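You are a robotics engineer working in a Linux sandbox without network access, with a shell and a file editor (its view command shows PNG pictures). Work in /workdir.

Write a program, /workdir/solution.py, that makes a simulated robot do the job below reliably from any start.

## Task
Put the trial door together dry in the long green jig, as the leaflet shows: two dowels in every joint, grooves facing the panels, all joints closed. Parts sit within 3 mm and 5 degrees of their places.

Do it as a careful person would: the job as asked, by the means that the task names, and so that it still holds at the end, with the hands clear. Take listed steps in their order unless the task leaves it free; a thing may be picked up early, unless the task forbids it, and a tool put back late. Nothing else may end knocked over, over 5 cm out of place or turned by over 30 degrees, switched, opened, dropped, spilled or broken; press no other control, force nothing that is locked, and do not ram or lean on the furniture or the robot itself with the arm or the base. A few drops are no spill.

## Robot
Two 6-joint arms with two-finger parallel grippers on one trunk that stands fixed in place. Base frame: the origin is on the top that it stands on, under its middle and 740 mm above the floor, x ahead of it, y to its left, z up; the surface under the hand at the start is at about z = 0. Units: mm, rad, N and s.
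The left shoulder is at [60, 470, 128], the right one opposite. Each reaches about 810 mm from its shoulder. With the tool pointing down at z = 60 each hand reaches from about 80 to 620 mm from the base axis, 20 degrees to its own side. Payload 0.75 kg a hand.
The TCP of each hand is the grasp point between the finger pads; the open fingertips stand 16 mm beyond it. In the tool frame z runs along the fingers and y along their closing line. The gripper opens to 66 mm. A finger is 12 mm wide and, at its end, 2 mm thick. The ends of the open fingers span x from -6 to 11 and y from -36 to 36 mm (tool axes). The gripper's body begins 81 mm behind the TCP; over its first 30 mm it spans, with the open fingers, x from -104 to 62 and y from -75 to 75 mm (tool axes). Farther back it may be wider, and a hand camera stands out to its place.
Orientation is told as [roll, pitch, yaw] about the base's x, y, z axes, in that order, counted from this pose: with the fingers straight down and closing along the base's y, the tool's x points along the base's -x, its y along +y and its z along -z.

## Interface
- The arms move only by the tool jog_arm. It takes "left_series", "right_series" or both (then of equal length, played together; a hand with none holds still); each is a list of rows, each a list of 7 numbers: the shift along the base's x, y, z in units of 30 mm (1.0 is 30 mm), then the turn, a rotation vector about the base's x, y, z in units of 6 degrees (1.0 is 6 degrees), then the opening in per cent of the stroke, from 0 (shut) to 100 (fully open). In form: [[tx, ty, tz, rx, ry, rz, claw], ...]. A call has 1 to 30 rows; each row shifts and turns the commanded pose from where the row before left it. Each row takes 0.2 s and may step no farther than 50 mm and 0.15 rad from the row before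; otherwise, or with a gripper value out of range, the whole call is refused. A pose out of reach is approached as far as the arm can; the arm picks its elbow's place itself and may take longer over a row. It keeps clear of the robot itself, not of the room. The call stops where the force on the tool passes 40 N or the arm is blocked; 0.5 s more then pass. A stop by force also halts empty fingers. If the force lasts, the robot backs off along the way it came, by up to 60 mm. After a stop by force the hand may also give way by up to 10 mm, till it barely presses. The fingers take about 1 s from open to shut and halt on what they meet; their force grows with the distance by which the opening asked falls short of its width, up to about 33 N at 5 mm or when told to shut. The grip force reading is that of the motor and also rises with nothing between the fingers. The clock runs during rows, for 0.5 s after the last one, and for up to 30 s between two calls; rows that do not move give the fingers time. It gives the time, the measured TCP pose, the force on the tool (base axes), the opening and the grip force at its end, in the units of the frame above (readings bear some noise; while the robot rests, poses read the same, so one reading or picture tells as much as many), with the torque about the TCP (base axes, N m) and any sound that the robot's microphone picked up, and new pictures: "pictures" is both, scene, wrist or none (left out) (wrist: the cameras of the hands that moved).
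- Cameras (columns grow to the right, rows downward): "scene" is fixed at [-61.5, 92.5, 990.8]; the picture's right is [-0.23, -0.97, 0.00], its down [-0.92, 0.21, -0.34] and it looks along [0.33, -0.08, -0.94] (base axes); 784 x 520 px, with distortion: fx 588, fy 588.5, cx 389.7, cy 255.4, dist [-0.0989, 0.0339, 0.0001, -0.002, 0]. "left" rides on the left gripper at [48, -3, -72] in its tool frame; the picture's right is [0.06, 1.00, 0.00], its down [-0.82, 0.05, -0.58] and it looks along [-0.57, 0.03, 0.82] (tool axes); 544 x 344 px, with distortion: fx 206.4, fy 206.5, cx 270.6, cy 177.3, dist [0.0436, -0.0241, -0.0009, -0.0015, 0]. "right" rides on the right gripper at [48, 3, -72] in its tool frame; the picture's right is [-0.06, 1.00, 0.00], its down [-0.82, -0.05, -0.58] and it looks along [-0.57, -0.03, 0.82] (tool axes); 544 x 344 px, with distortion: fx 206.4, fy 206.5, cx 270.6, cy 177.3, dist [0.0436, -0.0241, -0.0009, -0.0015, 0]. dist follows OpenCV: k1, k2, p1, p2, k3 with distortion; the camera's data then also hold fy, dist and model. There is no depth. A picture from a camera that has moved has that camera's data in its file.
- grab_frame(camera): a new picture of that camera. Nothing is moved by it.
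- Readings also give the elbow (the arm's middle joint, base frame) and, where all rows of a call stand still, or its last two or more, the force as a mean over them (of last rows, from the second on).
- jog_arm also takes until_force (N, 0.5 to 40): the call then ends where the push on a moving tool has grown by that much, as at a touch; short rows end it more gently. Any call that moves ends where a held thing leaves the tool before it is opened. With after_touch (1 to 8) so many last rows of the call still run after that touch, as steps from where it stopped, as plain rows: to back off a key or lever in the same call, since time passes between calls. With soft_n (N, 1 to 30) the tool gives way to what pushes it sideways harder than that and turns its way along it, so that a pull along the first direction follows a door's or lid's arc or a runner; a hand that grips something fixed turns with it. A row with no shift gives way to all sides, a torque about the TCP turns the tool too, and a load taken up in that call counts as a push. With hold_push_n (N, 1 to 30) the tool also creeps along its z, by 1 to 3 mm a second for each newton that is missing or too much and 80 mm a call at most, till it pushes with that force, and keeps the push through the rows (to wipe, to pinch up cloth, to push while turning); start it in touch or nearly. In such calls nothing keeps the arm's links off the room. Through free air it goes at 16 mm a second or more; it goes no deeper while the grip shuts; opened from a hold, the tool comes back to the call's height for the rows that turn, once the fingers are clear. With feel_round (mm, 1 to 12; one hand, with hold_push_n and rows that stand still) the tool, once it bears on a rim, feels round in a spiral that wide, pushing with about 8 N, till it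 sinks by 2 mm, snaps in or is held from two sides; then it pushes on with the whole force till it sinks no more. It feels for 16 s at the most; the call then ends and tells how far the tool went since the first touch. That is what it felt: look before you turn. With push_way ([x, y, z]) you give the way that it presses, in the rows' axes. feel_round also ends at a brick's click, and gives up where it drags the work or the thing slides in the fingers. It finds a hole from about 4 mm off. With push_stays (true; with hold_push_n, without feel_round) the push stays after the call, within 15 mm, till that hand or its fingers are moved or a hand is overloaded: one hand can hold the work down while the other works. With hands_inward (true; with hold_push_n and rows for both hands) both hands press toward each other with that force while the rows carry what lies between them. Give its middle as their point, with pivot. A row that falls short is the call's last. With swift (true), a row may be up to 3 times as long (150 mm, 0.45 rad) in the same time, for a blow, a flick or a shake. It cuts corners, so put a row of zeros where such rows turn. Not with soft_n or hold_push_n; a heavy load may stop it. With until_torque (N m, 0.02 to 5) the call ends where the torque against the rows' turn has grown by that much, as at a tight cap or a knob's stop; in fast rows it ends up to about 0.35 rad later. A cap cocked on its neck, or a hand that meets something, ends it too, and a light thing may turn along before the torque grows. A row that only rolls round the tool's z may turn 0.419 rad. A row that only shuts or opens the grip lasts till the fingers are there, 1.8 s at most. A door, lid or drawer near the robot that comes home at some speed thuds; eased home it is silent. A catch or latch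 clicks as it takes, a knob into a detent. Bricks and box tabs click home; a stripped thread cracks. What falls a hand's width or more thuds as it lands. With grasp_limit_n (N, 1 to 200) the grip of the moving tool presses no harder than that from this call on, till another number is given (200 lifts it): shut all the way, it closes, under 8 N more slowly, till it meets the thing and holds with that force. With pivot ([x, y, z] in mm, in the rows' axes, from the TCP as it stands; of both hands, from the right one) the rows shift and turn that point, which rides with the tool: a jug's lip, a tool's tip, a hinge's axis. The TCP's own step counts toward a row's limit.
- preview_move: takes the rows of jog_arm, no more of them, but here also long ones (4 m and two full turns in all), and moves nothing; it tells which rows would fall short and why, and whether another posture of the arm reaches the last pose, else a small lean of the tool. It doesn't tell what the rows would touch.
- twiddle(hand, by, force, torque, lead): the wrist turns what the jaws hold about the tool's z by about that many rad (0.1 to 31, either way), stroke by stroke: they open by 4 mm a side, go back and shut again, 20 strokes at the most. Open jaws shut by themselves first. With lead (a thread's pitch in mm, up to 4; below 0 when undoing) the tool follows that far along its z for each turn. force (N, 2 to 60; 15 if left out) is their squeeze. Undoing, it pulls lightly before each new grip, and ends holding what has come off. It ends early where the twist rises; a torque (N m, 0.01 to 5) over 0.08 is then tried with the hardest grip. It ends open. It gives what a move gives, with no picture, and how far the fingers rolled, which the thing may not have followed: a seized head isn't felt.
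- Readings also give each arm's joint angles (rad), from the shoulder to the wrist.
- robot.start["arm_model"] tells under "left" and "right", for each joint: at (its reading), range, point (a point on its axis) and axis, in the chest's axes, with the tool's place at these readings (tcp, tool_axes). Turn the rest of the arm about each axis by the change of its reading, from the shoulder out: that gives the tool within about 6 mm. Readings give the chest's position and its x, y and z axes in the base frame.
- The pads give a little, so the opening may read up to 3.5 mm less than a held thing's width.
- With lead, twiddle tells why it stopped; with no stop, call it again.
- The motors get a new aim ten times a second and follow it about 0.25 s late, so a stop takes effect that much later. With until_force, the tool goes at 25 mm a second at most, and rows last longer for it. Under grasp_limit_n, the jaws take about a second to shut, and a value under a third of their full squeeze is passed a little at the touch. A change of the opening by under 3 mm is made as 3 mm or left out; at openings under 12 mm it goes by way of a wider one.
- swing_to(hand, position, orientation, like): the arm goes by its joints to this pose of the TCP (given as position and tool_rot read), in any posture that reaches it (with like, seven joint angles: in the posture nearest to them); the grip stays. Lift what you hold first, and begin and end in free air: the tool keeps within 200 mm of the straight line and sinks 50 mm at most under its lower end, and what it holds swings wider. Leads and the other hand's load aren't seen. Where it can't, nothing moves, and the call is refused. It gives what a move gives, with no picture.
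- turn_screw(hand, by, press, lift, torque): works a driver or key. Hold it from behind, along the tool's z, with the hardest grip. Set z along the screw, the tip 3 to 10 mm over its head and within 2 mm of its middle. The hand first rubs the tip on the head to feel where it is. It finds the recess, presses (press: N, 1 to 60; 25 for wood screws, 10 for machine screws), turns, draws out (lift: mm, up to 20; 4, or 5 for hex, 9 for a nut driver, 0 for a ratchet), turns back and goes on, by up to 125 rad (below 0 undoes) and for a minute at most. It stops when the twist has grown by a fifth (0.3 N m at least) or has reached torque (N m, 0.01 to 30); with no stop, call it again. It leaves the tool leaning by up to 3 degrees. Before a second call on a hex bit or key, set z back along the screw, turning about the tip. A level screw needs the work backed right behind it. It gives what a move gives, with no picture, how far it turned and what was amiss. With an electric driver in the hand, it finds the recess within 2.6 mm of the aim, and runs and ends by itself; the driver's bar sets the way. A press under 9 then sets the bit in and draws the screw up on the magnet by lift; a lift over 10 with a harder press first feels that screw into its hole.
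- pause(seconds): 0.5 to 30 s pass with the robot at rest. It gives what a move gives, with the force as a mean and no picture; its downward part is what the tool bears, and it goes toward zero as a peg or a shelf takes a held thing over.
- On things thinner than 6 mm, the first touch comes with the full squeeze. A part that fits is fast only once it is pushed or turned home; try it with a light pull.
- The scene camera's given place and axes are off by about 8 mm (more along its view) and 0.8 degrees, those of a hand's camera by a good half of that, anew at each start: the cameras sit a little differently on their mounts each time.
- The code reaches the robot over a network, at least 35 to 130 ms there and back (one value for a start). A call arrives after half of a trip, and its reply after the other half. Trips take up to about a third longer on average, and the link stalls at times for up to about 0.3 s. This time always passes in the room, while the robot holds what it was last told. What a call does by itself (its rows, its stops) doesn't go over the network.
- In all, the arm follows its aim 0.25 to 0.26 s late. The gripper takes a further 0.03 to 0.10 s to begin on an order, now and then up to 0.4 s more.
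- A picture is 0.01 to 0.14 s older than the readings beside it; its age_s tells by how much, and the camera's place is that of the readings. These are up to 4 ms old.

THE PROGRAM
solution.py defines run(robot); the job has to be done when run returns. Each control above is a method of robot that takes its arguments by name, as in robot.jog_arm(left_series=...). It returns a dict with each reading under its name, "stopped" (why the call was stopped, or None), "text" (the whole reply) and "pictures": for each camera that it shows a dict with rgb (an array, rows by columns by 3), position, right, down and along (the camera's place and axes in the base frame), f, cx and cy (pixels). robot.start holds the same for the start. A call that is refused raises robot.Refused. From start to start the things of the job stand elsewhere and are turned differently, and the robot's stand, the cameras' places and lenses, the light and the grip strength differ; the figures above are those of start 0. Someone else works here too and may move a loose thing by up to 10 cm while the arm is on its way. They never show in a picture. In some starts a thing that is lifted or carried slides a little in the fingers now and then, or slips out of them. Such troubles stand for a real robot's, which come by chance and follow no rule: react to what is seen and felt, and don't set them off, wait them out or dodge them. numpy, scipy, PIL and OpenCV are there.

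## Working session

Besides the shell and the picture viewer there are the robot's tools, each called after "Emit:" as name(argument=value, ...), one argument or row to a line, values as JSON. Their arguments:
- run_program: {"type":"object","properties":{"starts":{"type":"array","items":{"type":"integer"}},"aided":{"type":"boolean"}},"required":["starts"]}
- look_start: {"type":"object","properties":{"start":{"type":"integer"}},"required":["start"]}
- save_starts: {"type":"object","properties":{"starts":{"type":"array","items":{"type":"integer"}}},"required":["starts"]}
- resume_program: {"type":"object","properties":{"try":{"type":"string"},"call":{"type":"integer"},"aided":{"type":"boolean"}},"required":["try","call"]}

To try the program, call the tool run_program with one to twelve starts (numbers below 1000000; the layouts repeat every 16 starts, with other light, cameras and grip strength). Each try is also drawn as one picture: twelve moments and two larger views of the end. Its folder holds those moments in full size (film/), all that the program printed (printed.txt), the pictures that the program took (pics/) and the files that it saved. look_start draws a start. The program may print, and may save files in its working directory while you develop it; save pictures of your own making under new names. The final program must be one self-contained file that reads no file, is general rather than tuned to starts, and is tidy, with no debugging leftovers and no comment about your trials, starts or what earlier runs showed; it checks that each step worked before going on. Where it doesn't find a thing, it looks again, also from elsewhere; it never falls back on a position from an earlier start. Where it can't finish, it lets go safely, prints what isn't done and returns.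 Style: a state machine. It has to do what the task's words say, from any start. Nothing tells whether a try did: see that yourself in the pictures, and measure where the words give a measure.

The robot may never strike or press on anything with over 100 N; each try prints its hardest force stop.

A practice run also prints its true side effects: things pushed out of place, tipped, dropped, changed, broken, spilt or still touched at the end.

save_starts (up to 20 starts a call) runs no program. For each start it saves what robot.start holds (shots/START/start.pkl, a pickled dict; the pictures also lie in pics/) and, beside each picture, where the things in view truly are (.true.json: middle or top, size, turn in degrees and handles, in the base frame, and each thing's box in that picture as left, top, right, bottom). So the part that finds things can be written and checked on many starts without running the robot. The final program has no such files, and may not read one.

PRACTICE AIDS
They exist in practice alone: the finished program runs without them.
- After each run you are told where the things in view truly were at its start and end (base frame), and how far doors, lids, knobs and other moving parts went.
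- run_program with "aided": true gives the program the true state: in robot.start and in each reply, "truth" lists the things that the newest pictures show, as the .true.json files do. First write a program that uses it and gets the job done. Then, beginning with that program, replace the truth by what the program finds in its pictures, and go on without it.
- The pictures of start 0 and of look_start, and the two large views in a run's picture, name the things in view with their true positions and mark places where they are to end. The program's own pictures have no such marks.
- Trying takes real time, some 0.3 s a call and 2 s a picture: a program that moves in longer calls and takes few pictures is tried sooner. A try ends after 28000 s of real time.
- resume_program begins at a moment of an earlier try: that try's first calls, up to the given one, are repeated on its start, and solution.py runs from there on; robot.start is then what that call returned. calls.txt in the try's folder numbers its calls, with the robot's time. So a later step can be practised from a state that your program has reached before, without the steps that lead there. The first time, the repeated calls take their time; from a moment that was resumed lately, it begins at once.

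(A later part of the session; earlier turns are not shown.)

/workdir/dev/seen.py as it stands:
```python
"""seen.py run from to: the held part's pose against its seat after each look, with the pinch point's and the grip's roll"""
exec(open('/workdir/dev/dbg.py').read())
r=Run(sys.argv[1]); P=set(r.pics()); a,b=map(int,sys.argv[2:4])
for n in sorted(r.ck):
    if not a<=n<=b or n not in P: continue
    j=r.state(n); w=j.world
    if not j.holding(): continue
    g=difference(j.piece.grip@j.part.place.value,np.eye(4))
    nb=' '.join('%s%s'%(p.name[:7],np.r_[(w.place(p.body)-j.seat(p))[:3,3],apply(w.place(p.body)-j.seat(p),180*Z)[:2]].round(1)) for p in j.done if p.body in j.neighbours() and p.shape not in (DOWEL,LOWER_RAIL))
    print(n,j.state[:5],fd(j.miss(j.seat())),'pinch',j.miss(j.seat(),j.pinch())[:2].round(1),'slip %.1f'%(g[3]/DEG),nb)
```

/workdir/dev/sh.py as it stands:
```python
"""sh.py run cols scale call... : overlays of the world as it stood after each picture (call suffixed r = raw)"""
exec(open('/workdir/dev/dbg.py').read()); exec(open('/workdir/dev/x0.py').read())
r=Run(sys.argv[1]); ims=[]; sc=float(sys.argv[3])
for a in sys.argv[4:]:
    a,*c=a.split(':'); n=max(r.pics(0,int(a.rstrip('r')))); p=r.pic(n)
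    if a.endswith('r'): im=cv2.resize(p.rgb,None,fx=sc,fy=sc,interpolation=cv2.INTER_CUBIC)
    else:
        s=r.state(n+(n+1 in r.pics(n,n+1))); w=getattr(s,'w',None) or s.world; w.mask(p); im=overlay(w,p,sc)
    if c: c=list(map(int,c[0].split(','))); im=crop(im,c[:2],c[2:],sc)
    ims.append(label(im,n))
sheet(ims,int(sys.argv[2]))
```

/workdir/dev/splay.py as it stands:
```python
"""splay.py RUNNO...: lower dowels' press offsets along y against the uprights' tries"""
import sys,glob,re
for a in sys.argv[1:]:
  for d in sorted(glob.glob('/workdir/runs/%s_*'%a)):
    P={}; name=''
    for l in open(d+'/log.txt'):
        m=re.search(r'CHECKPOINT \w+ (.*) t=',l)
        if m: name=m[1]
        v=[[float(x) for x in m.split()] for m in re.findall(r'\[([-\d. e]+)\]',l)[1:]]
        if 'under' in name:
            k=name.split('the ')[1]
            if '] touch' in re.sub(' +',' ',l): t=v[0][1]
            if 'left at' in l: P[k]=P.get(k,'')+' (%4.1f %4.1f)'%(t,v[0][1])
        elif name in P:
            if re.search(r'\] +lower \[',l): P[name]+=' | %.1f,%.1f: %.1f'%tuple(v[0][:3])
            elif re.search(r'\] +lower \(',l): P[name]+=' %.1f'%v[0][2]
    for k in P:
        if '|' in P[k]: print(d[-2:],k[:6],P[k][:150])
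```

Emit:
run_program(
  starts=[61,62,63,64,65,66,67,68,69,70,71,74],
)

```text
start 61: the program ran to its end; ended at 2519 s after 1046 calls; force stops 0; side effects: none; picture: runs/053_start61/film.png
truly, at the start (base frame, mm): 
truly, at the end (base frame, mm): white door stile middle [320.0, 0.0, 33.0], turned -90.0 degrees; white door stile middle [320.0, 0.0, 255.0], turned -90.0 degrees; white end rail middle [320.0, 152.0, 144.0], turned -90.0 degrees; white middle rail middle [320.0, 0.0, 144.0], turned 89.0 degrees; white end rail middle [320.0, -152.0, 144.0], turned 90.0 degrees; green door panel middle [319.0, -76.0, 144.0], turned -90.0 degrees; green door panel middle [320.0, 75.0, 144.0], turned 90.0 degrees; bored rail middle [355.0, -534.0, 26.0], turned -90.0 degrees; bored rail middle [296.0, -531.0, 26.0], turned -90.0 degrees; bored rail middle [414.0, -529.0, 26.0], turned -89.0 degrees; bored rail middle [237.0, -534.0, 26.0], turned -90.0 degrees; bored rail middle [473.0, -535.0, 26.0], turned -89.0 degrees; blue-taped backing block middle [492.0, -770.0, 21.0], turned 90.0 degrees; leaflet middle [649.0, -770.0, 133.0], turned -90.0 degrees
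Not done: left panel, right panel (it is not seen in its place)
state None top rail done 19

start 62: the program ran to its end; ended at 2666 s after 1152 calls; force stops 0; side effects: none; picture: runs/053_start62/film.png
truly, at the start (base frame, mm): 
truly, at the end (base frame, mm): white door stile middle [320.0, 51.0, 33.0], turned 90.0 degrees; white door stile middle [320.0, 52.0, 255.0], turned -90.0 degrees; white end rail middle [320.0, 204.0, 144.0], turned -90.0 degrees; white middle rail middle [320.0, 52.0, 144.0], turned 90.0 degrees; white end rail middle [320.0, -100.0, 144.0], turned 90.0 degrees; green door panel middle [320.0, 128.0, 144.0], turned 90.0 degrees; green door panel middle [320.0, -24.0, 144.0], turned -90.0 degrees; bored rail middle [355.0, -484.0, 26.0], turned -90.0 degrees; bored rail middle [296.0, -481.0, 26.0], turned -90.0 degrees; bored rail middle [414.0, -479.0, 26.0], turned -89.0 degrees; bored rail middle [237.0, -484.0, 26.0], turned -90.0 degrees; bored rail middle [473.0, -485.0, 26.0], turned -89.0 degrees; blue-taped backing block middle [492.0, -720.0, 21.0], turned 90.0 degrees; leaflet middle [649.0, -720.0, 133.0], turned -90.0 degrees
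Not done: left panel, right panel (it is not seen in its place)
state None top rail done 19

start 63: the program ran to its end; ended at 2628 s after 1071 calls; force stops 0; side effects: none; picture: runs/053_start63/film.png
truly, at the start (base frame, mm): 
truly, at the end (base frame, mm): white door stile middle [320.0, 1.0, 33.0], turned -90.0 degrees; white door stile middle [320.0, 1.0, 255.0], turned -90.0 degrees; white end rail middle [320.0, 153.0, 144.0], turned -89.0 degrees; white middle rail middle [320.0, 1.0, 144.0], turned 89.0 degrees; white end rail middle [319.0, -151.0, 144.0], turned 90.0 degrees; green door panel middle [319.0, -76.0, 144.0], turned -90.0 degrees; green door panel middle [320.0, 76.0, 144.0], turned 90.0 degrees; bored rail middle [355.0, -534.0, 26.0], turned -90.0 degrees; bored rail middle [296.0, -531.0, 26.0], turned -90.0 degrees; bored rail middle [414.0, -529.0, 26.0], turned -89.0 degrees; bored rail middle [237.0, -534.0, 26.0], turned -90.0 degrees; bored rail middle [473.0, -535.0, 26.0], turned -89.0 degrees; blue-taped backing block middle [492.0, -770.0, 21.0], turned 90.0 degrees; leaflet middle [649.0, -770.0, 133.0], turned -90.0 degrees
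Not done: left panel, right panel (it is not seen in its place)
state None top rail done 19

start 64: the program ran to its end; ended at 2674 s after 1162 calls; force stops 0; side effects: none; picture: runs/053_start64/film.png
truly, at the start (base frame, mm): 
truly, at the end (base frame, mm): white door stile middle [320.0, 0.0, 33.0], turned -90.0 degrees; white door stile middle [320.0, 1.0, 255.0], turned -90.0 degrees; white end rail middle [320.0, 153.0, 144.0], turned -90.0 degrees; white middle rail middle [320.0, 1.0, 144.0], turned 90.0 degrees; white end rail middle [319.0, -151.0, 144.0], turned 90.0 degrees; green door panel middle [319.0, -75.0, 144.0], turned -90.0 degrees; green door panel middle [320.0, 76.0, 144.0], turned 90.0 degrees; bored rail middle [355.0, -534.0, 26.0], turned -90.0 degrees; bored rail middle [296.0, -531.0, 26.0], turned -90.0 degrees; bored rail middle [414.0, -529.0, 26.0], turned -89.0 degrees; bored rail middle [237.0, -534.0, 26.0], turned -90.0 degrees; bored rail middle [473.0, -535.0, 26.0], turned -89.0 degrees; blue-taped backing block middle [492.0, -770.0, 21.0], turned 90.0 degrees; leaflet middle [649.0, -770.0, 133.0], turned -90.0 degrees
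Not done: left panel, right panel (it is not seen in its place)
state None top rail done 19

start 65: the program ran to its end; ended at 2867 s after 1232 calls; force stops 3, the hardest at 43 N; side effects: door stile is still touched; picture: runs/053_start65/film.png
truly, at the start (base frame, mm): 
truly, at the end (base frame, mm): white door stile middle [320.0, 51.0, 33.0], turned -90.0 degrees; white door stile middle [319.0, 50.0, 259.0], turned -90.0 degrees; white end rail middle [320.0, 204.0, 144.0], turned -91.0 degrees; white middle rail middle [320.0, 51.0, 144.0], turned 90.0 degrees; white end rail middle [320.0, -101.0, 144.0], turned 90.0 degrees; green door panel middle [320.0, 126.0, 144.0], turned 90.0 degrees; green door panel middle [320.0, -24.0, 144.0], turned -90.0 degrees; fluted dowel middle [320.0, 214.0, 229.0], turned -76.0 degrees; leaflet middle [602.0, 88.0, 133.0], turned -96.0 degrees; bored rail middle [296.0, -481.0, 26.0], turned -90.0 degrees; bored rail middle [355.0, -484.0, 26.0], turned -90.0 degrees; bored rail middle [414.0, -479.0, 26.0], turned -89.0 degrees; bored rail middle [237.0, -484.0, 26.0], turned -90.0 degrees; bored rail middle [473.0, -485.0, 26.0], turned -89.0 degrees
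state press top rail done 18
, in play
    self.take(self.robot.jog_arm(**series))
              ~~~~~~~~~~~~~~~~~~^^^^^^^^^^
  File "solution.py", line 1997, in f
    if time.time()-_T0[0]>CAP: raise SystemError('real time is up')
                               ^^^^^^^^^^^^^^^^^^^^^^^^^^^^^^^^^^^^
SystemError: real time is up

start 66: the program ran to its end; ended at 3498 s after 1428 calls; force stops 2, the hardest at 40 N; side effects: door dowel is still touched; picture: runs/053_start66/film.png
truly, at the start (base frame, mm): 
truly, at the end (base frame, mm): 
state carry dowel in the right stile done 16
, in play
    self.take(self.robot.jog_arm(**series))
              ~~~~~~~~~~~~~~~~~~^^^^^^^^^^
  File "solution.py", line 1997, in f
    if time.time()-_T0[0]>CAP: raise SystemError('real time is up')
                               ^^^^^^^^^^^^^^^^^^^^^^^^^^^^^^^^^^^^
SystemError: real time is up

start 67: the program ran to its end; ended at 2871 s after 1517 calls; force stops 1, the hardest at 40 N; side effects: none; picture: runs/053_start67/film.png
truly, at the start (base frame, mm): 
truly, at the end (base frame, mm): 
Not done: muntin, left panel, left stile, dowel in the left stile, dowel in the left stile, dowel in the muntin, dowel in the muntin, dowel in the right stile, dowel in the right stile, top rail (the part is not home)
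state None muntin done 9

start 68: the program ran to its end; ended at 2617 s after 1122 calls; force stops 0; side effects: none; picture: runs/053_start68/film.png
truly, at the start (base frame, mm): 
truly, at the end (base frame, mm): white door stile middle [320.0, 1.0, 33.0], turned 90.0 degrees; white door stile middle [320.0, 2.0, 255.0], turned -90.0 degrees; white end rail middle [320.0, 153.0, 144.0], turned -89.0 degrees; white middle rail middle [320.0, 1.0, 144.0], turned 90.0 degrees; white end rail middle [320.0, -151.0, 144.0], turned 90.0 degrees; green door panel middle [320.0, -75.0, 144.0], turned -90.0 degrees; green door panel middle [320.0, 76.0, 144.0], turned 90.0 degrees; bored rail middle [355.0, -534.0, 26.0], turned -90.0 degrees; bored rail middle [296.0, -531.0, 26.0], turned -90.0 degrees; bored rail middle [414.0, -529.0, 26.0], turned -89.0 degrees; bored rail middle [237.0, -534.0, 26.0], turned -90.0 degrees; bored rail middle [473.0, -535.0, 26.0], turned -89.0 degrees; blue-taped backing block middle [492.0, -770.0, 21.0], turned 90.0 degrees; leaflet middle [649.0, -770.0, 133.0], turned -90.0 degrees
Not done: left panel, right panel (it is not seen in its place)
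state None top rail done 19

start 69: the program ran to its end; ended at 2571 s after 1046 calls; force stops 0; side effects: none; picture: runs/053_start69/film.png
truly, at the start (base frame, mm): 
truly, at the end (base frame, mm): white door stile middle [320.0, 50.0, 33.0], turned 90.0 degrees; white door stile middle [320.0, 50.0, 255.0], turned -90.0 degrees; white end rail middle [320.0, 202.0, 144.0], turned -91.0 degrees; white middle rail middle [320.0, 50.0, 144.0], turned 90.0 degrees; white end rail middle [320.0, -102.0, 144.0], turned 90.0 degrees; green door panel middle [320.0, 126.0, 144.0], turned 90.0 degrees; green door panel middle [320.0, -25.0, 144.0], turned -90.0 degrees; bored rail middle [355.0, -484.0, 26.0], turned -90.0 degrees; bored rail middle [296.0, -481.0, 26.0], turned -90.0 degrees; bored rail middle [414.0, -479.0, 26.0], turned -89.0 degrees; bored rail middle [237.0, -484.0, 26.0], turned -90.0 degrees; bored rail middle [473.0, -485.0, 26.0], turned -89.0 degrees; blue-taped backing block middle [492.0, -720.0, 21.0], turned 90.0 degrees; leaflet middle [649.0, -720.0, 133.0], turned -90.0 degrees
Not done: left panel, right panel (it is not seen in its place)
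state None top rail done 19

start 70: the program ran to its end; ended at 2526 s after 1038 calls; force stops 0; side effects: none; picture: runs/053_start70/film.png
truly, at the start (base frame, mm): 
truly, at the end (base frame, mm): white door stile middle [320.0, 50.0, 33.0], turned -90.0 degrees; white door stile middle [320.0, 51.0, 255.0], turned -90.0 degrees; white end rail middle [320.0, 202.0, 144.0], turned -91.0 degrees; white middle rail middle [320.0, 51.0, 144.0], turned 90.0 degrees; white end rail middle [320.0, -101.0, 144.0], turned 90.0 degrees; green door panel middle [320.0, 127.0, 144.0], turned 90.0 degrees; green door panel middle [320.0, -25.0, 144.0], turned -90.0 degrees; bored rail middle [355.0, -484.0, 26.0], turned -90.0 degrees; bored rail middle [296.0, -481.0, 26.0], turned -90.0 degrees; bored rail middle [414.0, -479.0, 26.0], turned -89.0 degrees; bored rail middle [237.0, -484.0, 26.0], turned -90.0 degrees; bored rail middle [473.0, -485.0, 26.0], turned -89.0 degrees; blue-taped backing block middle [492.0, -720.0, 21.0], turned 90.0 degrees; leaflet middle [649.0, -720.0, 133.0], turned -90.0 degrees
Not done: left panel, right panel (it is not seen in its place)
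state None top rail done 19

start 71: the program ran to its end; ended at 2665 s after 1110 calls; force stops 0; side effects: none; picture: runs/053_start71/film.png
truly, at the start (base frame, mm): 
truly, at the end (base frame, mm): white door stile middle [320.0, 99.0, 33.0], turned 90.0 degrees; white door stile middle [320.0, 99.0, 255.0], turned -90.0 degrees; white end rail middle [320.0, 251.0, 144.0], turned -89.0 degrees; white middle rail middle [320.0, 99.0, 144.0], turned 90.0 degrees; white end rail middle [319.0, -53.0, 144.0], turned 90.0 degrees; green door panel middle [320.0, 175.0, 144.0], turned 90.0 degrees; green door panel middle [319.0, 24.0, 144.0], turned -90.0 degrees; bored rail middle [355.0, -434.0, 26.0], turned -90.0 degrees; bored rail middle [296.0, -431.0, 26.0], turned -90.0 degrees; bored rail middle [414.0, -429.0, 26.0], turned -89.0 degrees; bored rail middle [237.0, -434.0, 26.0], turned -90.0 degrees; bored rail middle [473.0, -435.0, 26.0], turned -89.0 degrees; blue-taped backing block middle [492.0, -670.0, 21.0], turned 90.0 degrees; leaflet middle [649.0, -670.0, 133.0], turned -90.0 degrees
Not done: left panel, right panel (it is not seen in its place)
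state None top rail done 19

start 74: the program ran to its end; ended at 2478 s after 1038 calls; force stops 0; side effects: none; picture: runs/053_start74/film.png
truly, at the start (base frame, mm): 
truly, at the end (base frame, mm): white door stile middle [320.0, 0.0, 33.0], turned -90.0 degrees; white door stile middle [320.0, 0.0, 255.0], turned -90.0 degrees; white end rail middle [320.0, 152.0, 144.0], turned -90.0 degrees; white middle rail middle [320.0, 0.0, 144.0], turned 90.0 degrees; white end rail middle [320.0, -152.0, 144.0], turned 90.0 degrees; green door panel middle [320.0, -75.0, 144.0], turned -90.0 degrees; green door panel middle [320.0, 75.0, 144.0], turned 90.0 degrees; bored rail middle [355.0, -534.0, 26.0], turned -90.0 degrees; bored rail middle [296.0, -531.0, 26.0], turned -90.0 degrees; bored rail middle [414.0, -529.0, 26.0], turned -89.0 degrees; bored rail middle [237.0, -534.0, 26.0], turned -90.0 degrees; bored rail middle [473.0, -535.0, 26.0], turned -89.0 degrees; blue-taped backing block middle [492.0, -770.0, 21.0], turned 90.0 degrees; leaflet middle [649.0, -770.0, 133.0], turned -90.0 degrees
Not done: left panel, right panel (it is not seen in its place)
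state None top rail done 19
```

```bash
cd /workdir; for s in 61 62 70; do tail -8 runs/053_start$s/log.txt | cut -c1-140; done; grep -h real runs/053_*/log.txt | awk '{printf "%d ",$3}'; echo; for s in 65 66 67; do echo == $s; grep "TROUBLE\|STOP" runs/053_start$s/log.txt | cut -c1-70 | head -40; done
```

```text
[1038] CHECKPOINT choose top rail t=2483
[1038] CHECKPOINT inspect top rail t=2483
[1038]   watch left 180 57 72 12
[1039]   watch right 180 57 72 12
[1042]   look [0.   0.   0.   0.96 0.   0.78 0.   0.82 0.98]
[1042] CHECKPOINT retire top rail t=2494
[1046] CHECKPOINT report top rail t=2519
[1046] real 3286.4261610507965
[1143] CHECKPOINT inspect top rail t=2620
[1143]   watch left 180 70 82 12
[1145]   watch right 180 45 82 12
[1148]     wider 42.0 25 0.9
[1148]   look [0.   0.   0.   0.85 0.   0.9  0.   0.85 0.85]
[1148] CHECKPOINT retire top rail t=2639
[1152] CHECKPOINT report top rail t=2666
[1152] real 3614.398329973221
[1028] CHECKPOINT choose top rail t=2482
[1028] CHECKPOINT inspect top rail t=2482
[1028]   watch left 180 70 72 12
[1031]   watch right 180 45 72 12
[1034]   look [0.53 0.   0.92 0.87 0.   0.87 0.   0.92 0.89]
[1034] CHECKPOINT retire top rail t=2503
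[1038] CHECKPOINT report top rail t=2526
[1038] real 3287.7835652828217
3286 3614 3441 3603 0 0 0 0 4816 0 0 4802 3858 3471 3362 3287 3372 3245 
== 65
[1008] TROUBLE press the part does not go home
[1046] STOP stopped in row 15 (left hand): the force on the tool passe
[1124] TROUBLE press the part does not go home
[1204] STOP stopped in row 8 (left hand): the force on the tool passed
[1212] STOP stopped in row 7 (left hand): the force on the tool passed
== 66
[534] TROUBLE zip the panel does not find the groove
[586] TROUBLE slide the part cannot be brought into line
[679] TROUBLE slide the part cannot be brought into line
[740] TROUBLE lower the part does not enter
[802] TROUBLE push the part does not enter
[856] TROUBLE poise the part cannot be brought into line
[914] TROUBLE poise the part cannot be brought into line
[971] TROUBLE poise the part cannot be brought into line
[1031] TROUBLE lower the part does not enter
[1136] TROUBLE lower the part does not enter
[1153] TROUBLE lower the part does not enter
[1323] TROUBLE press the fingers have come off the part
[1330] TROUBLE straighten the fingers did not close on the part
[1339] TROUBLE straighten the fingers did not close on the part
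[1347] TROUBLE straighten the fingers did not close on the part
[1392] STOP stopped in row 7 (right hand): the force on the tool passe
[1396] STOP stopped in row 13 (right hand): the force on the tool pass
== 67
[335] TROUBLE lower the part does not enter
[546] TROUBLE lower the part does not enter
[603] TROUBLE lower the part does not enter
[636] TROUBLE lower the part does not enter
[693] TROUBLE lower the part does not enter
[730] TROUBLE lower the part does not enter
[781] TROUBLE lower the part does not enter
[810] TROUBLE lower the part does not enter
[845] TROUBLE lower the part does not enter
[869] TROUBLE lower the part does not enter
[893] TROUBLE lower the part does not enter
[920] TROUBLE lower the part does not enter
[949] TROUBLE lower the part does not enter
[992] TROUBLE lower the part does not enter
[1026] TROUBLE poise the part cannot be brought into line
[1048] TROUBLE lower the part does not enter
[1082] TROUBLE lower the part does not enter
[1109] TROUBLE lower the part does not enter
[1125] TROUBLE lower the part does not enter
[1138] TROUBLE lower the part does not enter
[1155] TROUBLE lower the part does not enter
[1202] TROUBLE lower the part does not enter
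[1219] TROUBLE lower the part does not enter
[1246] TROUBLE lower the part does not enter
[1272] TROUBLE lower the part does not enter
[1295] TROUBLE lower the part does not enter
[1311] TROUBLE lower the part does not enter
[1350] STOP stopped in row 11 (left hand): the force on the tool passe
[1366] TROUBLE press the part does not go home
```

```bash
cd /workdir && timeout 250 python3 dev/splay.py 053 | cut -c1-160; dev/lq 053_start67 505 870 | grep "lower\|RESULT\|grip\|held\|slid" | grep -v "##" | cut -c1-130 | head -60
```

```text
61 left s  ( 0.0 -0.1) ( 0.1 -0.2) | 0.9,0.8: 19.2 18.2
61 muntin  ( 0.7 -0.6) ( 0.4  0.6) | 1.2,-0.9: 21.9 19.6 17.3
61 right   (-0.1  0.6) (-0.0  0.1) | 0.7,0.3: 18.3 17.3
62 left s  (-0.3 -0.5) ( 0.3  0.1) | -1.0,0.7: 18.0 17.3
62 muntin  (-0.8 -0.6) ( 0.2 -0.8) | 0.4,-1.2: 18.9 18.8 18.1
62 right   ( 0.6  0.1) ( 0.1  0.1) | 0.2,0.2: 18.0 16.2
63 left s  ( 0.3 -0.1) (-0.7 -0.0) | 1.0,1.2: 20.4 18.5 17.6
63 muntin  ( 0.1 -0.5) (-0.2 -0.6) | 0.9,-0.3: 22.2 18.5 18.0
63 right   (-0.4  0.5) (-0.1  0.4) | -0.9,-0.9: 20.0 20.2 19.9 | 0.1,-0.2: 19.4 17.5
64 left s  ( 0.5 -0.0) (-0.5 -0.0) | 0.3,0.7: 18.8 18.0
64 muntin  ( 0.2  0.1) (-0.8 -0.3) | 1.5,-1.0: 22.4 19.4 17.9
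64 right   ( 0.0  0.4) (-0.5  0.2) | 0.1,-2.4: 19.6 19.6 19.6 | 1.3,-1.4: 19.4 19.4 14.9
65 left s  (-0.4 -0.8) (-0.8 -0.4) | 0.2,-0.5: 18.2 16.2
65 muntin  ( 0.8  0.7) ( 0.4  0.5) | 0.8,-0.7: 19.4 17.4
65 right   ( 0.2  0.5) ( 0.0  0.1) | -0.3,-1.9: 20.1 17.8
66 left s  (-0.2  0.2) (-0.7 -0.6) | 0.4,0.2: 19.6 19.4 19.2 | 0.6,-0.7: 19.6 19.7 19.3 | -0.2,1.4: 19.3 19.4 19.1
66 muntin  (-0.2 -1.1) ( 0.4 -0.3) | -0.3,-0.6: 21.5 18.1
66 right   ( 0.1  0.4) ( 0.5  0.5) | 0.2,0.6: 17.7 16.5
67 muntin  (-0.1 -0.1) (-0.5 -0.1) | -1.9,-0.2: 20.6 20.6 20.3 | -2.0,-1.0: 20.3 20.2 20.2 | -1.5,-1.6: 20.6 20.5 20.1 | -2.2,-1.2: 20.5 20.4 20.4 | -1.5,-1.1: 
67 right   ( 0.1  0.1) ( 0.7  0.5) | -1.2,-0.9: 19.9 19.8 19.8 | 0.0,-0.6: 17.1 16.1
68 left s  (-0.0 -0.8) ( 0.3  0.5) | 0.7,0.1: 19.9 18.7 18.1
68 muntin  ( 0.3 -0.1) ( 0.1  0.1) | 1.0,0.6: 20.6 18.6 18.0
68 right   ( 0.0  1.0) ( 0.0  1.1) | 0.8,0.2: 17.9 14.5
69 left s  ( 0.1 -0.4) (-0.2 -0.1) | -0.3,0.9: 17.9 16.9
69 muntin  (-0.2  0.7) ( 0.3 -0.3) | 0.6,-0.6: 18.0 16.3
69 right   ( 0.5  0.8) ( 0.1  0.2) | 0.6,-2.1: 20.3 17.8
70 left s  (-1.1 -0.0) ( 0.0 -0.3) | 0.0,-0.0: 18.2 17.7
70 muntin  ( 0.0  0.9) ( 0.3 -0.1) | 0.4,-0.7: 20.0 18.3 18.0
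70 right   ( 0.2  0.6) (-0.6  0.6) | 1.3,-1.2: 20.6 18.3 18.0
71 left s  (-0.7 -0.1) ( 0.4 -0.2) | 0.7,0.0: 17.7 16.2
71 muntin  ( 0.2 -0.8) (-0.9 -0.4) | 0.4,1.1: 20.2 19.7 17.8
71 right   (-0.4  0.1) ( 0.1 -0.1) | 0.4,-1.4: 19.1 17.8
74 left s  (-0.6 -0.2) (-0.8  0.3) | 0.5,0.4: 18.2 17.5
74 muntin  ( 0.8  0.1) ( 0.4 -0.1) | 0.5,0.1: 19.6 18.6 17.5
74 right   (-0.2  0.6) ( 0.8 -0.1) | -0.2,-0.4: 17.7 16.0
[544] lower [-1.95 -0.25 20.65 -1.59 0.63 0.06] [-1.79 2.36 2.42]
[545] lower () [-2.49 -1.4 20.65 -1.78 0.73 0.03] [ 0.22 -0.76 8.46]
[546] lower (1.2, 1.2, 0.0) [-3.61 -2.48 20.26 -2.01 0.99 -0.15] [ 0.6 -1.4 8.81]
[546] TROUBLE lower the part does not enter
[601] lower [-1.96 -0.96 20.26 -1.12 0.38 -0.67] [-3.05 4.97 2.35]
[602] lower () [-2.45 -1.53 20.24 -1.22 0.49 -0.71] [-2.12 3.69 7.04]
[603] lower (1.2, 1.2, 0.0) [-3.97 -4.86 20.22 -1.52 0.75 -0.74] [-0.27 -0.47 8.95]
[603] TROUBLE lower the part does not enter
[634] lower [-1.46 -1.58 20.63 -1.56 0.33 -0.91] [-2.24 3.27 3.35]
[635] lower () [-1.87 -2.4 20.5 -1.66 0.43 -0.97] [-2.35 3.13 7.03]
[636] lower (1.2, 1.2, 0.0) [-2.99 -5.55 20.05 -1.92 0.58 -0.92] [-0.13 0.44 7.64]
[636] TROUBLE lower the part does not enter
[691] lower [-2.25 -1.23 20.54 -1.55 0.42 -0.72] [-3.66 5.55 1.63]
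[692] lower () [-2.25 -1.52 20.44 -1.58 0.41 -0.72] [-1.7 2.87 7.37]
[693] lower (1.2, 1.2, 0.0) [-2.91 -3.6 20.35 -1.75 0.5 -0.88] [ 1.07 -1.1 9.84]
[693] TROUBLE lower the part does not enter
[728] lower [-1.49 -1.13 20.44 -1.16 0.41 -0.14] [-5.74 7.92 0.41]
[729] lower () [-2. -1.52 20.29 -1.2 0.5 -0.25] [-1.57 2.02 7.71]
[730] lower (1.2, 1.2, 0.0) [-2.26 -3.23 20.29 -1.38 0.6 -0.21] [-3.52 4.42 5.96]
[730] TROUBLE lower the part does not enter
[779] lower [-1.49 0.22 20.29 -1.07 0.13 -0.26] [-4.81 6.98 0.37]
[780] lower () [-2.26 -0.63 20.19 -1.18 0.28 -0.34] [-4.24 5.73 5.81]
[781] lower (1.2, 1.2, 0.0) [-2.74 -2.49 20.17 -1.37 0.47 -0.34] [-3.16 4.37 6.14]
[781] TROUBLE lower the part does not enter
[808] lower [-1.4 0.25 20.5 -1.32 0.27 0.36] [-3.27 4.27 1.83]
[809] lower () [-1.94 0.12 20.39 -1.33 0.35 0.32] [-3.8 5.03 5.01]
[810] lower (1.2, 1.2, 0.0) [-2.74 -0.88 20.06 -1.35 0.54 0.34] [-3.15 3.99 5.87]
[810] TROUBLE lower the part does not enter
[843] lower [-0.8 0.24 20.32 -1.01 -0.36 -0.41] [-2.51 3.19 2.6 ]
[844] lower () [-1.2 0.11 20.18 -1.03 -0.27 -0.45] [-1.57 2.25 7.26]
[845] lower (1.2, 1.2, 0.0) [-1.61 -1.66 20.03 -1.21 -0.02 -0.42] [-3.12 4.78 5.14]
[845] TROUBLE lower the part does not enter
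[850] slid blind [ 0.35 -9.06 27.75 -1.74 -0.03 -0.04] [ 2.01 -3.14 2.6 ]
[852] slid [ 0.4 -7.51 27.24 -1.16 -0.04 -0.06] aside -7.5 -4.5
[867] lower [-1.15 -1.77 20.18 -1.52 0.32 -0.03] [-5.46 7.98 1.14]
[868] lower () [-1.53 -2.58 20.14 -1.61 0.42 -0.07] [-0.94 1.64 8.37]
[869] lower (1.2, 1.2, 0.0) [-2.34 -3.89 20.18 -1.72 0.66 -0.03] [-2.99 3.85 5.27]
[869] TROUBLE lower the part does not enter
```

```bash
cd /workdir && awk '/CHECKPOINT reach dowel under the muntin/{p=1} /CHECKPOINT reach dowel under the right/{p=0} p' runs/053_start67/log.txt | grep -v "nudge\|look\|CHECKP" | cut -c1-130
```

```text
[142]   width 4.6 32.8
[145]   held 55 [-0.24  0.82 -0.19  0.34  0.2  -0.  ]
[147]   watch left 180 45 72 12
[151]   held [-0.19  0.9  -0.23  0.39  0.18 -0.  ]
[155]   align [ 0.14  0.39  0.77 -0.45  0.28  0.2 ]
[156]   lower [ 0.02  0.61 12.31 -0.43  0.27  0.25] [-3.44 -5.31  0.96]
[157]   lower () [ 0.08  0.66 12.21 -0.43  0.26  0.25] [-3.04 -5.01  8.06]
[164]   touch right 3.0 0.0 [-0.16 -0.09  1.23]
[165]   press 10 [0.8 1.1] r [-0.96 -0.26 11.92] [-5. -8. 10.]
[166]   press 14 [0.8 1.1] r [-1.17  0.37 10.2 ] [-6. -9. 14.]
[167]   press 18 [0.8 1.1] r [-0.37  0.06  8.12] [-1. -3. 18.]
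[168]   press 21 [0.8 1.1] r [-1.07  0.09  1.82] [-1. -1. 19.]
[169]   press 21 [0.8 1.1] r [-0.56  0.41  1.58] [-2. -3. 22.]
[171]   left at [-0.4  -0.07  2.98] 0.0
[173]   RESULT dowel under the muntin [0. 0. 0. 0. 0. 0.] 0.75 0.0
[173]   grip left 11 0 0 9.0 58
[182]   width 4.6 33.1
[185]   held 55 [ 0.04 -0.57 -0.6   0.14 -0.04 -0.  ]
[187]   watch right 180 45 72 12
[191]   held [-0.02 -0.82 -1.32  0.18  0.04  0.  ]
[199]   align [ 0.27  0.15 -0.15  0.88  0.63 -0.02]
[200]   lower [ 0.19 -0.24 11.74  0.71  0.51 -0.04] [-4.2   6.27  0.78]
[201]   lower () [-0.11 -0.25 10.46  0.94  0.7  -0.04] [-4.51  7.08  6.99]
[208]   touch left 3.0 0.0 [ 0.08 -0.54  1.71]
[209]   press 10 [0.8 1.1] l [-0.98  0.3   8.78] [-4.  7.  9.]
[210]   press 14 [0.8 1.1] l [-1.15  0.24  1.02] [-0.  0. 11.]
[211]   press 18 [0.8 1.1] l [-0.54 -1.34  0.66] [-0. -0. 24.]
[213]   left at [-0.82 -0.1   1.39] 0.0
[215]   RESULT dowel under the muntin [0. 0. 0. 0. 0. 0.] 0.8 0.1
[215]   grip right 11 0 0 9.0 93
```

```bash
cd /workdir && dev/lq 053_start67 440 700 | grep -v "look" | cut -c1-110 | awk '!/nudge/ || ++n<30' | head -90; timeout 200 python3 dev/seen.py 053_start67 470 640 | cut -c1-160
```

```text
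[441] align [-0.23 -1.5 -1.35 -0.71 0.34 0.07]
[444] slid blind [ 0.08 -2.54 37.05 -3.01 -0.1 -0.03] [4.67 7.81 3.53]
[446] wider 42.0 5 0.71
[446] slid [-0.21 -0.87 36.36 -2.35 -0.07 0.01] aside -0.9 5.2
[446] ## zip right panel t=1069
[447] slid blind [-1.31 -2.3 36.6 -0.72 -0.12 -0.08] [4.57 7.64 3.55]
[449] wider 42.0 5 0.55
[449] slid [-1.14 -2.6 37.06 -0.83 -0.14 -0.05] aside -2.6 -0.4
[453] wider 42.0 5 0.93
[453] align [-0.86 0.01 1.27 0. 0.35 0.05]
[454] lower [-0.88 1.95 4.86 -0.56 0.33 0.05] [-0.87 -1.48 3.6 ]
[455] lower () [-0.29 3.45 3.59 -0.45 0.28 0.05] [-1.23 -1.28 6.29]
[456] lower (1.2, 1.2, 0.0) [-0.49 5.8 2.54 -0.23 0.22 0.04] [ 2.7 1.67 11.22]
[457] pushed [-0.95 0.39 0.41 0.12 0.07 0.07] [-0.78 1.04 0.41] [ 2.76 3.35 10.67]
[458] pushed [ 0.09 -0.1 -0.08 0.31 -0.05 -0.05] [-0.06 0.03 -0.08] [-0.75 -1.6 8.71]
[461] seen [ 0.18 -1.46 1. -0.09 -0.08 -0.06]
[465] RESULT right panel [-0.58 -1.1 0.74 -0.07 -0.05 -0.14] 0.93 -0.8
[471] ## hoist muntin t=1136
[474] held 55 [ 0.21 0.71 0.55 0.07 -0.09 0.09]
[481] held [ 0.15 1.21 0.75 0.17 -0.05 -0.03]
[485] align [ 0.99 -0.15 -0.3 -0.59 -0.14 0.04]
[488] slid blind [-0.06 -4.8 29.21 -3.58 -0.02 -0.16] [-1.23 3.48 -1.1 ]
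[490] wider 118.0 25 0.91
[490] wider 42.0 5 0.87
[490] slid [-1.24 1.73 28.05 -1.16 0.37 -0.08] aside 1.7 4.8
[490] ## zip muntin t=1187
[491] slid blind [-0.75 -5.66 27.47 -1.45 0.07 -0.22] [-1.21 2.23 -1.08]
[493] slid [-1.47 -5.34 27.47 -1.26 0.15 -0.3 ] aside -5.3 -2.0
[503] align [-1.21 -0.56 0.44 0.1 0.57 -0.54]
[513] align [-1.57 -1.03 0.05 0.19 0.56 0.46]
[523] align [-1.66 0.16 -1.36 0.04 0.78 -0.87]
[533] align [-1.16 -0.64 0.05 -0.02 0.59 0.1 ]
[543] align [-1.21 -0.67 0.05 -0.04 0.63 0.09]
[544] lower [-1.95 -0.25 20.65 -1.59 0.63 0.06] [-1.79 2.36 2.42]
[545] lower () [-2.49 -1.4 20.65 -1.78 0.73 0.03] [ 0.22 -0.76 8.46]
[546] lower (1.2, 1.2, 0.0) [-3.61 -2.48 20.26 -2.01 0.99 -0.15] [ 0.6 -1.4 8.81]
[546] TROUBLE lower the part does not enter
[546] ## lift muntin t=1268
[550] wider 118.0 5 0.93
[560] wider 118.0 5 0.93
[560] align [-1.4 -0.09 0.05 0.1 0.63 -0.48]
[570] align [-0.55 -0.96 0.51 0.26 0.51 -1. ]
[580] align [-1.09 -0.91 0.05 0.44 0.39 -0.57]
[590] align [-1.12 -1. 0.05 0.41 0.4 -0.58]
[600] align [-1.15 -1.06 0.06 0.39 0.4 -0.57]
[601] lower [-1.96 -0.96 20.26 -1.12 0.38 -0.67] [-3.05 4.97 2.35]
[602] lower () [-2.45 -1.53 20.24 -1.22 0.49 -0.71] [-2.12 3.69 7.04]
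[603] lower (1.2, 1.2, 0.0) [-3.97 -4.86 20.22 -1.52 0.75 -0.74] [-0.27 -0.47 8.95]
[603] TROUBLE lower the part does not enter
[603] ## lift muntin t=1343
[607] wider 118.0 5 0.93
[617] wider 118.0 5 0.95
[617] align [-1.06 -0.71 0.05 0.33 0.36 0.67]
[627] align [-0.27 -0.74 0.05 0.12 0.13 -0.95]
[633] align [-0.22 -0.41 1.27 0.1 0.18 -0.82]
[634] lower [-1.46 -1.58 20.63 -1.56 0.33 -0.91] [-2.24 3.27 3.35]
[635] lower () [-1.87 -2.4 20.5 -1.66 0.43 -0.97] [-2.35 3.13 7.03]
[636] lower (1.2, 1.2, 0.0) [-2.99 -5.55 20.05 -1.92 0.58 -0.92] [-0.13 0.44 7.64]
[636] TROUBLE lower the part does not enter
[636] ## lift muntin t=1389
[640] wider 118.0 5 0.97
[650] wider 118.0 5 0.95
[650] align [-1.62 -0.67 0.05 0.03 0.45 -0.72]
[660] align [-1.53 -0.49 0.05 0.09 0.48 -0.63]
[670] align [-1.44 -0.45 0.05 0.09 0.48 -0.63]
[680] align [-1.43 -0.43 0.05 0.09 0.47 -0.63]
[690] align [-1.4 -0.43 0.05 0.1 0.46 -0.63]
[691] lower [-2.25 -1.23 20.54 -1.55 0.42 -0.72] [-3.66 5.55 1.63]
[692] lower () [-2.25 -1.52 20.44 -1.58 0.41 -0.72] [-1.7 2.87 7.37]
[693] lower (1.2, 1.2, 0.0) [-2.91 -3.6 20.35 -1.75 0.5 -0.88] [ 1.07 -1.1 9.84]
[693] TROUBLE lower the part does not enter
[693] ## lift muntin t=1464
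474 carry [ 20.51 337.76   8.11  -0.03   0.07 179.57] pinch [ 20.4 335.3] slip 0.1 right p[0. 0. 0. 0. 0.]
481 slide [ 1.76 15.39 28.59 -3.74 -0.14 -0.1 ] pinch [ 1.4 25.7] slip 0.2 right p[ 0.1 -1.6  0.   0.  -1.8]
485 slide [ 0.98  8.8  27.2  -4.09 -0.14  0.03] pinch [ 0.6 20.1] slip 0.2 right p[ 0.1 -1.7  0.   0.  -1.9]
490 zip [-1.22  1.73 27.63 -1.16  0.37 -0.08] pinch [-0.2  4.9] slip 2.6 right p[-0.7 -1.7  0.  34.4 -1. ]
493 poise [-1.37 -5.35 27.01 -1.26  0.15 -0.3 ] pinch [-0.9 -1.9] slip 2.8 right p[-1.1 -1.9  0.2 35.7 -1. ]
503 poise [-1.   -1.05 25.89 -1.95  0.24 -0.54] pinch [-0.3  4.3] slip 2.8 right p[-1.1 -1.9  0.3 37.6 -1. ]
513 poise [-1.37 -1.5  25.19 -1.83  0.23  0.46] pinch [-0.7  3.5] slip 2.8 right p[-1.1 -2.   0.3 38.9 -1. ]
523 poise [-1.5  -0.24 22.59 -1.88  0.54 -0.86] pinch [0.  4.9] slip 2.7 right p[-1.2 -2.   0.4 38.7 -1. ]
533 poise [-0.97 -1.1  24.96 -2.02  0.28  0.11] pinch [-0.2  4.5] slip 2.8 right p[-1.2 -2.1  0.4 40.1 -1.1]
543 lower [-1.02 -1.13 24.93 -2.03  0.32  0.1 ] pinch [-0.1  4.5] slip 2.8 right p[-1.2 -2.1  0.5 40.8 -1.1]
550 poise [-2.94 -0.05 25.88 -1.3   0.83 -0.38] pinch [-0.6  3.5] slip 3.4 right p[-1.5 -2.3  0.6 37.5 -1.4]
560 poise [-1.23 -0.51 24.41 -1.85  0.35 -0.48] pinch [-0.2  4.6] slip 3.6 right p[-1.4 -2.2  0.6 41.9 -1.2]
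570 poise [-0.34 -1.45 25.96 -1.78  0.18 -0.99] pinch [0.2 3.5] slip 3.8 right p[-1.4 -2.3  0.6 42.3 -1.1]
580 poise [-0.87 -1.41 25.49 -1.61  0.06 -0.57] pinch [-0.7  3. ] slip 3.7 right p[-1.5 -2.2  0.7 42.5 -1.1]
590 poise [-0.9  -1.5  25.5  -1.63  0.07 -0.58] pinch [-0.7  3. ] slip 3.7 right p[-1.5 -2.2  0.7 43.  -1. ]
600 lower [-0.93 -1.56 25.51 -1.66  0.07 -0.58] pinch [-0.7  3. ] slip 3.7 right p[-1.5 -2.2  0.7 43.4 -0.9]
607 poise [-3.57 -1.96 26.04 -0.59  0.66 -1.  ] pinch [-1.7 -0.3] slip 4.6 right p[-1.7 -2.3  0.8 40.  -1.1]
617 poise [-0.89 -1.13 24.39 -1.61  0.07  0.67] pinch [-0.7  3.3] slip 5.0 right p[-1.5 -2.3  0.8 47.3 -0.7]
627 poise [-0.07 -1.22 25.21 -1.9  -0.18 -0.95] pinch [-0.5  4. ] slip 5.1 right p[-1.5 -2.2  0.8 47.4 -0.7]
633 lower [-0.01 -0.9  26.72 -1.95 -0.15 -0.83] pinch [-0.4  4.5] slip 5.0 right p[-1.6 -2.2  0.8 46.4 -0.8]
640 poise [-2.15 -1.73 26.17 -0.58  0.42 -1.1 ] pinch [-1.  -0.1] slip 6.3 right p[-1.7 -2.4  0.9 42.3 -1.1]
```

```bash
cd /workdir && dev/lq 053_start67 322 441 | grep -v "nudge" | cut -c1-120 | grep -v "look\|wider" | tail -32;  timeout 200 python3 dev/seen.py 053_start67 400 465 | cut -c1-160; python3 dev/sh.py 053_start67 3 1 448r 449r 464r 484r 489r 490r
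```

```text
[354] seen [ 0.55 0.27 11.47 -0.32 -0.01 -0.17]
[359] RESULT right stile [ 0.79 0.09 11.75 -0.06 0.21 -0.13] 0.94 0.6
[369] touch right 3.0 7.1 [-0.2 0.58 0.67]
[370] press 10 [0. 1.6] r [-0.47 0.76 11.47] [-5. -6. 7.]
[371] press 14 [0. 1.6] r [-0. 1.53 10.28] [ 2. 1. 17.]
[372] press 18 [0. 1.6] r [0.34 2.21 4.98] [ 1. 1. 17.]
[373] press 18 [0. 1.6] r [0.82 1.03 0.44] [-5. -8. 11.]
[374] press 18 [0. 1.6] r [-0.01 0. 0.44] [-4. -5. 17.]
[376] left at [ 0.4 -0.36 0.77] 6.9
[380] RESULT right stile [-0.88 -3.97 -0.08 1.24 -0.26 0.26] 0.83 -1.1
[383] touch right 3.0 7.1 [-0.34 -0.78 1.24]
[384] press 10 [0. 1.6] r [-1.62 -1.5 0.44] [-1. -0. 14.]
[385] press 14 [0. 1.6] r [-1.27 -0.17 0.53] [-2. -2. 14.]
[386] press 18 [0. 1.6] r [-1.11 0.06 0.33] [-1. -1. 20.]
[388] left at [0.39 0.38 0.53] 7.1
[392] RESULT right stile [-0.92 -3.71 0.1 1.17 -0.29 0.39] 0.84 -1.2
[400] touch right 3.0 7.1 [-0.03 0. 1.09]
[401] press 10 [0. 1.6] r [-0.9 -1.05 0.5 ] [-1. -1. 13.]
[402] press 14 [0. 1.6] r [-1.03 -0.45 0.37] [-5. -6. 12.]
[403] press 18 [0. 1.6] r [-1.08 -0.31 0.42] [-4. -5. 17.]
[405] left at [ 0.1 -0.1 0.68] 7.1
[409] RESULT right stile [-0.92 -3.5 0.12 1.1 -0.29 0.35] 0.8 -1.2
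[412] touch right 3.0 7.1 [-0.39 -0.98 1.18]
[413] press 10 [0. 1.6] r [-1.41 -1. 0.82] [-4. -4. 10.]
[414] press 14 [0. 1.6] r [-0.73 -0.06 0.61] [-0. -1. 17.]
[415] press 18 [0. 1.6] r [-1.2 -0. 0.56] [-3. -4. 18.]
[417] left at [-0.01 0.17 0.77] 7.1
[421] RESULT right stile [-0.71 -3.46 0.26 1.09 -0.22 0.35] 0.8 -1.0
[427] ## hoist right panel t=1025
[430] held 55 [-0.2 0.99 0.75 0.18 0.04 -0.16]
[437] held [-0.11 0.35 0.91 -0.1 0.02 -0.21]
[441] align [-0.23 -1.5 -1.35 -0.71 0.34 0.07]
430 carry [  27.9  -240.15    9.99   -0.6     1.23   89.24] pinch [  31.  -234.9] slip 0.2 right s[0. 0. 0. 0. 0.]
437 slide [-1.15 13.79 31.74 -4.28  0.42  0.04] pinch [ 0.1 26.2] slip -0.1 right s[-0.5 -0.2 -0.  -2.  -1.9]
441 slide [-0.33  7.34 32.32 -4.21  0.33  0.08] pinch [ 0.6 19.6] slip -0.1 right s[-0.6 -0.3  0.  -2.1 -2.1]
446 zip [-0.22 -0.92 33.94 -2.35 -0.07  0.01] pinch [-0.4  5.9] slip 0.6 right s[-0.8 -0.3  0.  -5.6 -2.3]
449 zip [-1.08 -2.61 36.21 -0.83 -0.14 -0.05] pinch [-1.5 -0.2] slip 0.4 right s[-1.2 -0.3 -0.  -9.1 -2.4]
453 lower [-0.39  0.21 11.77 -0.27 -0.08  0.06] pinch [-0.6  1. ] slip -0.4 right s[-1.  -0.3 -0.  -2.5 -2.3]
461 relea [ 0.18 -1.46  1.   -0.09 -0.08 -0.06] pinch [-0.1 -1.2] slip -0.8 right s[-0.7 -0.3 -0.  -2.3 -2.3]
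```

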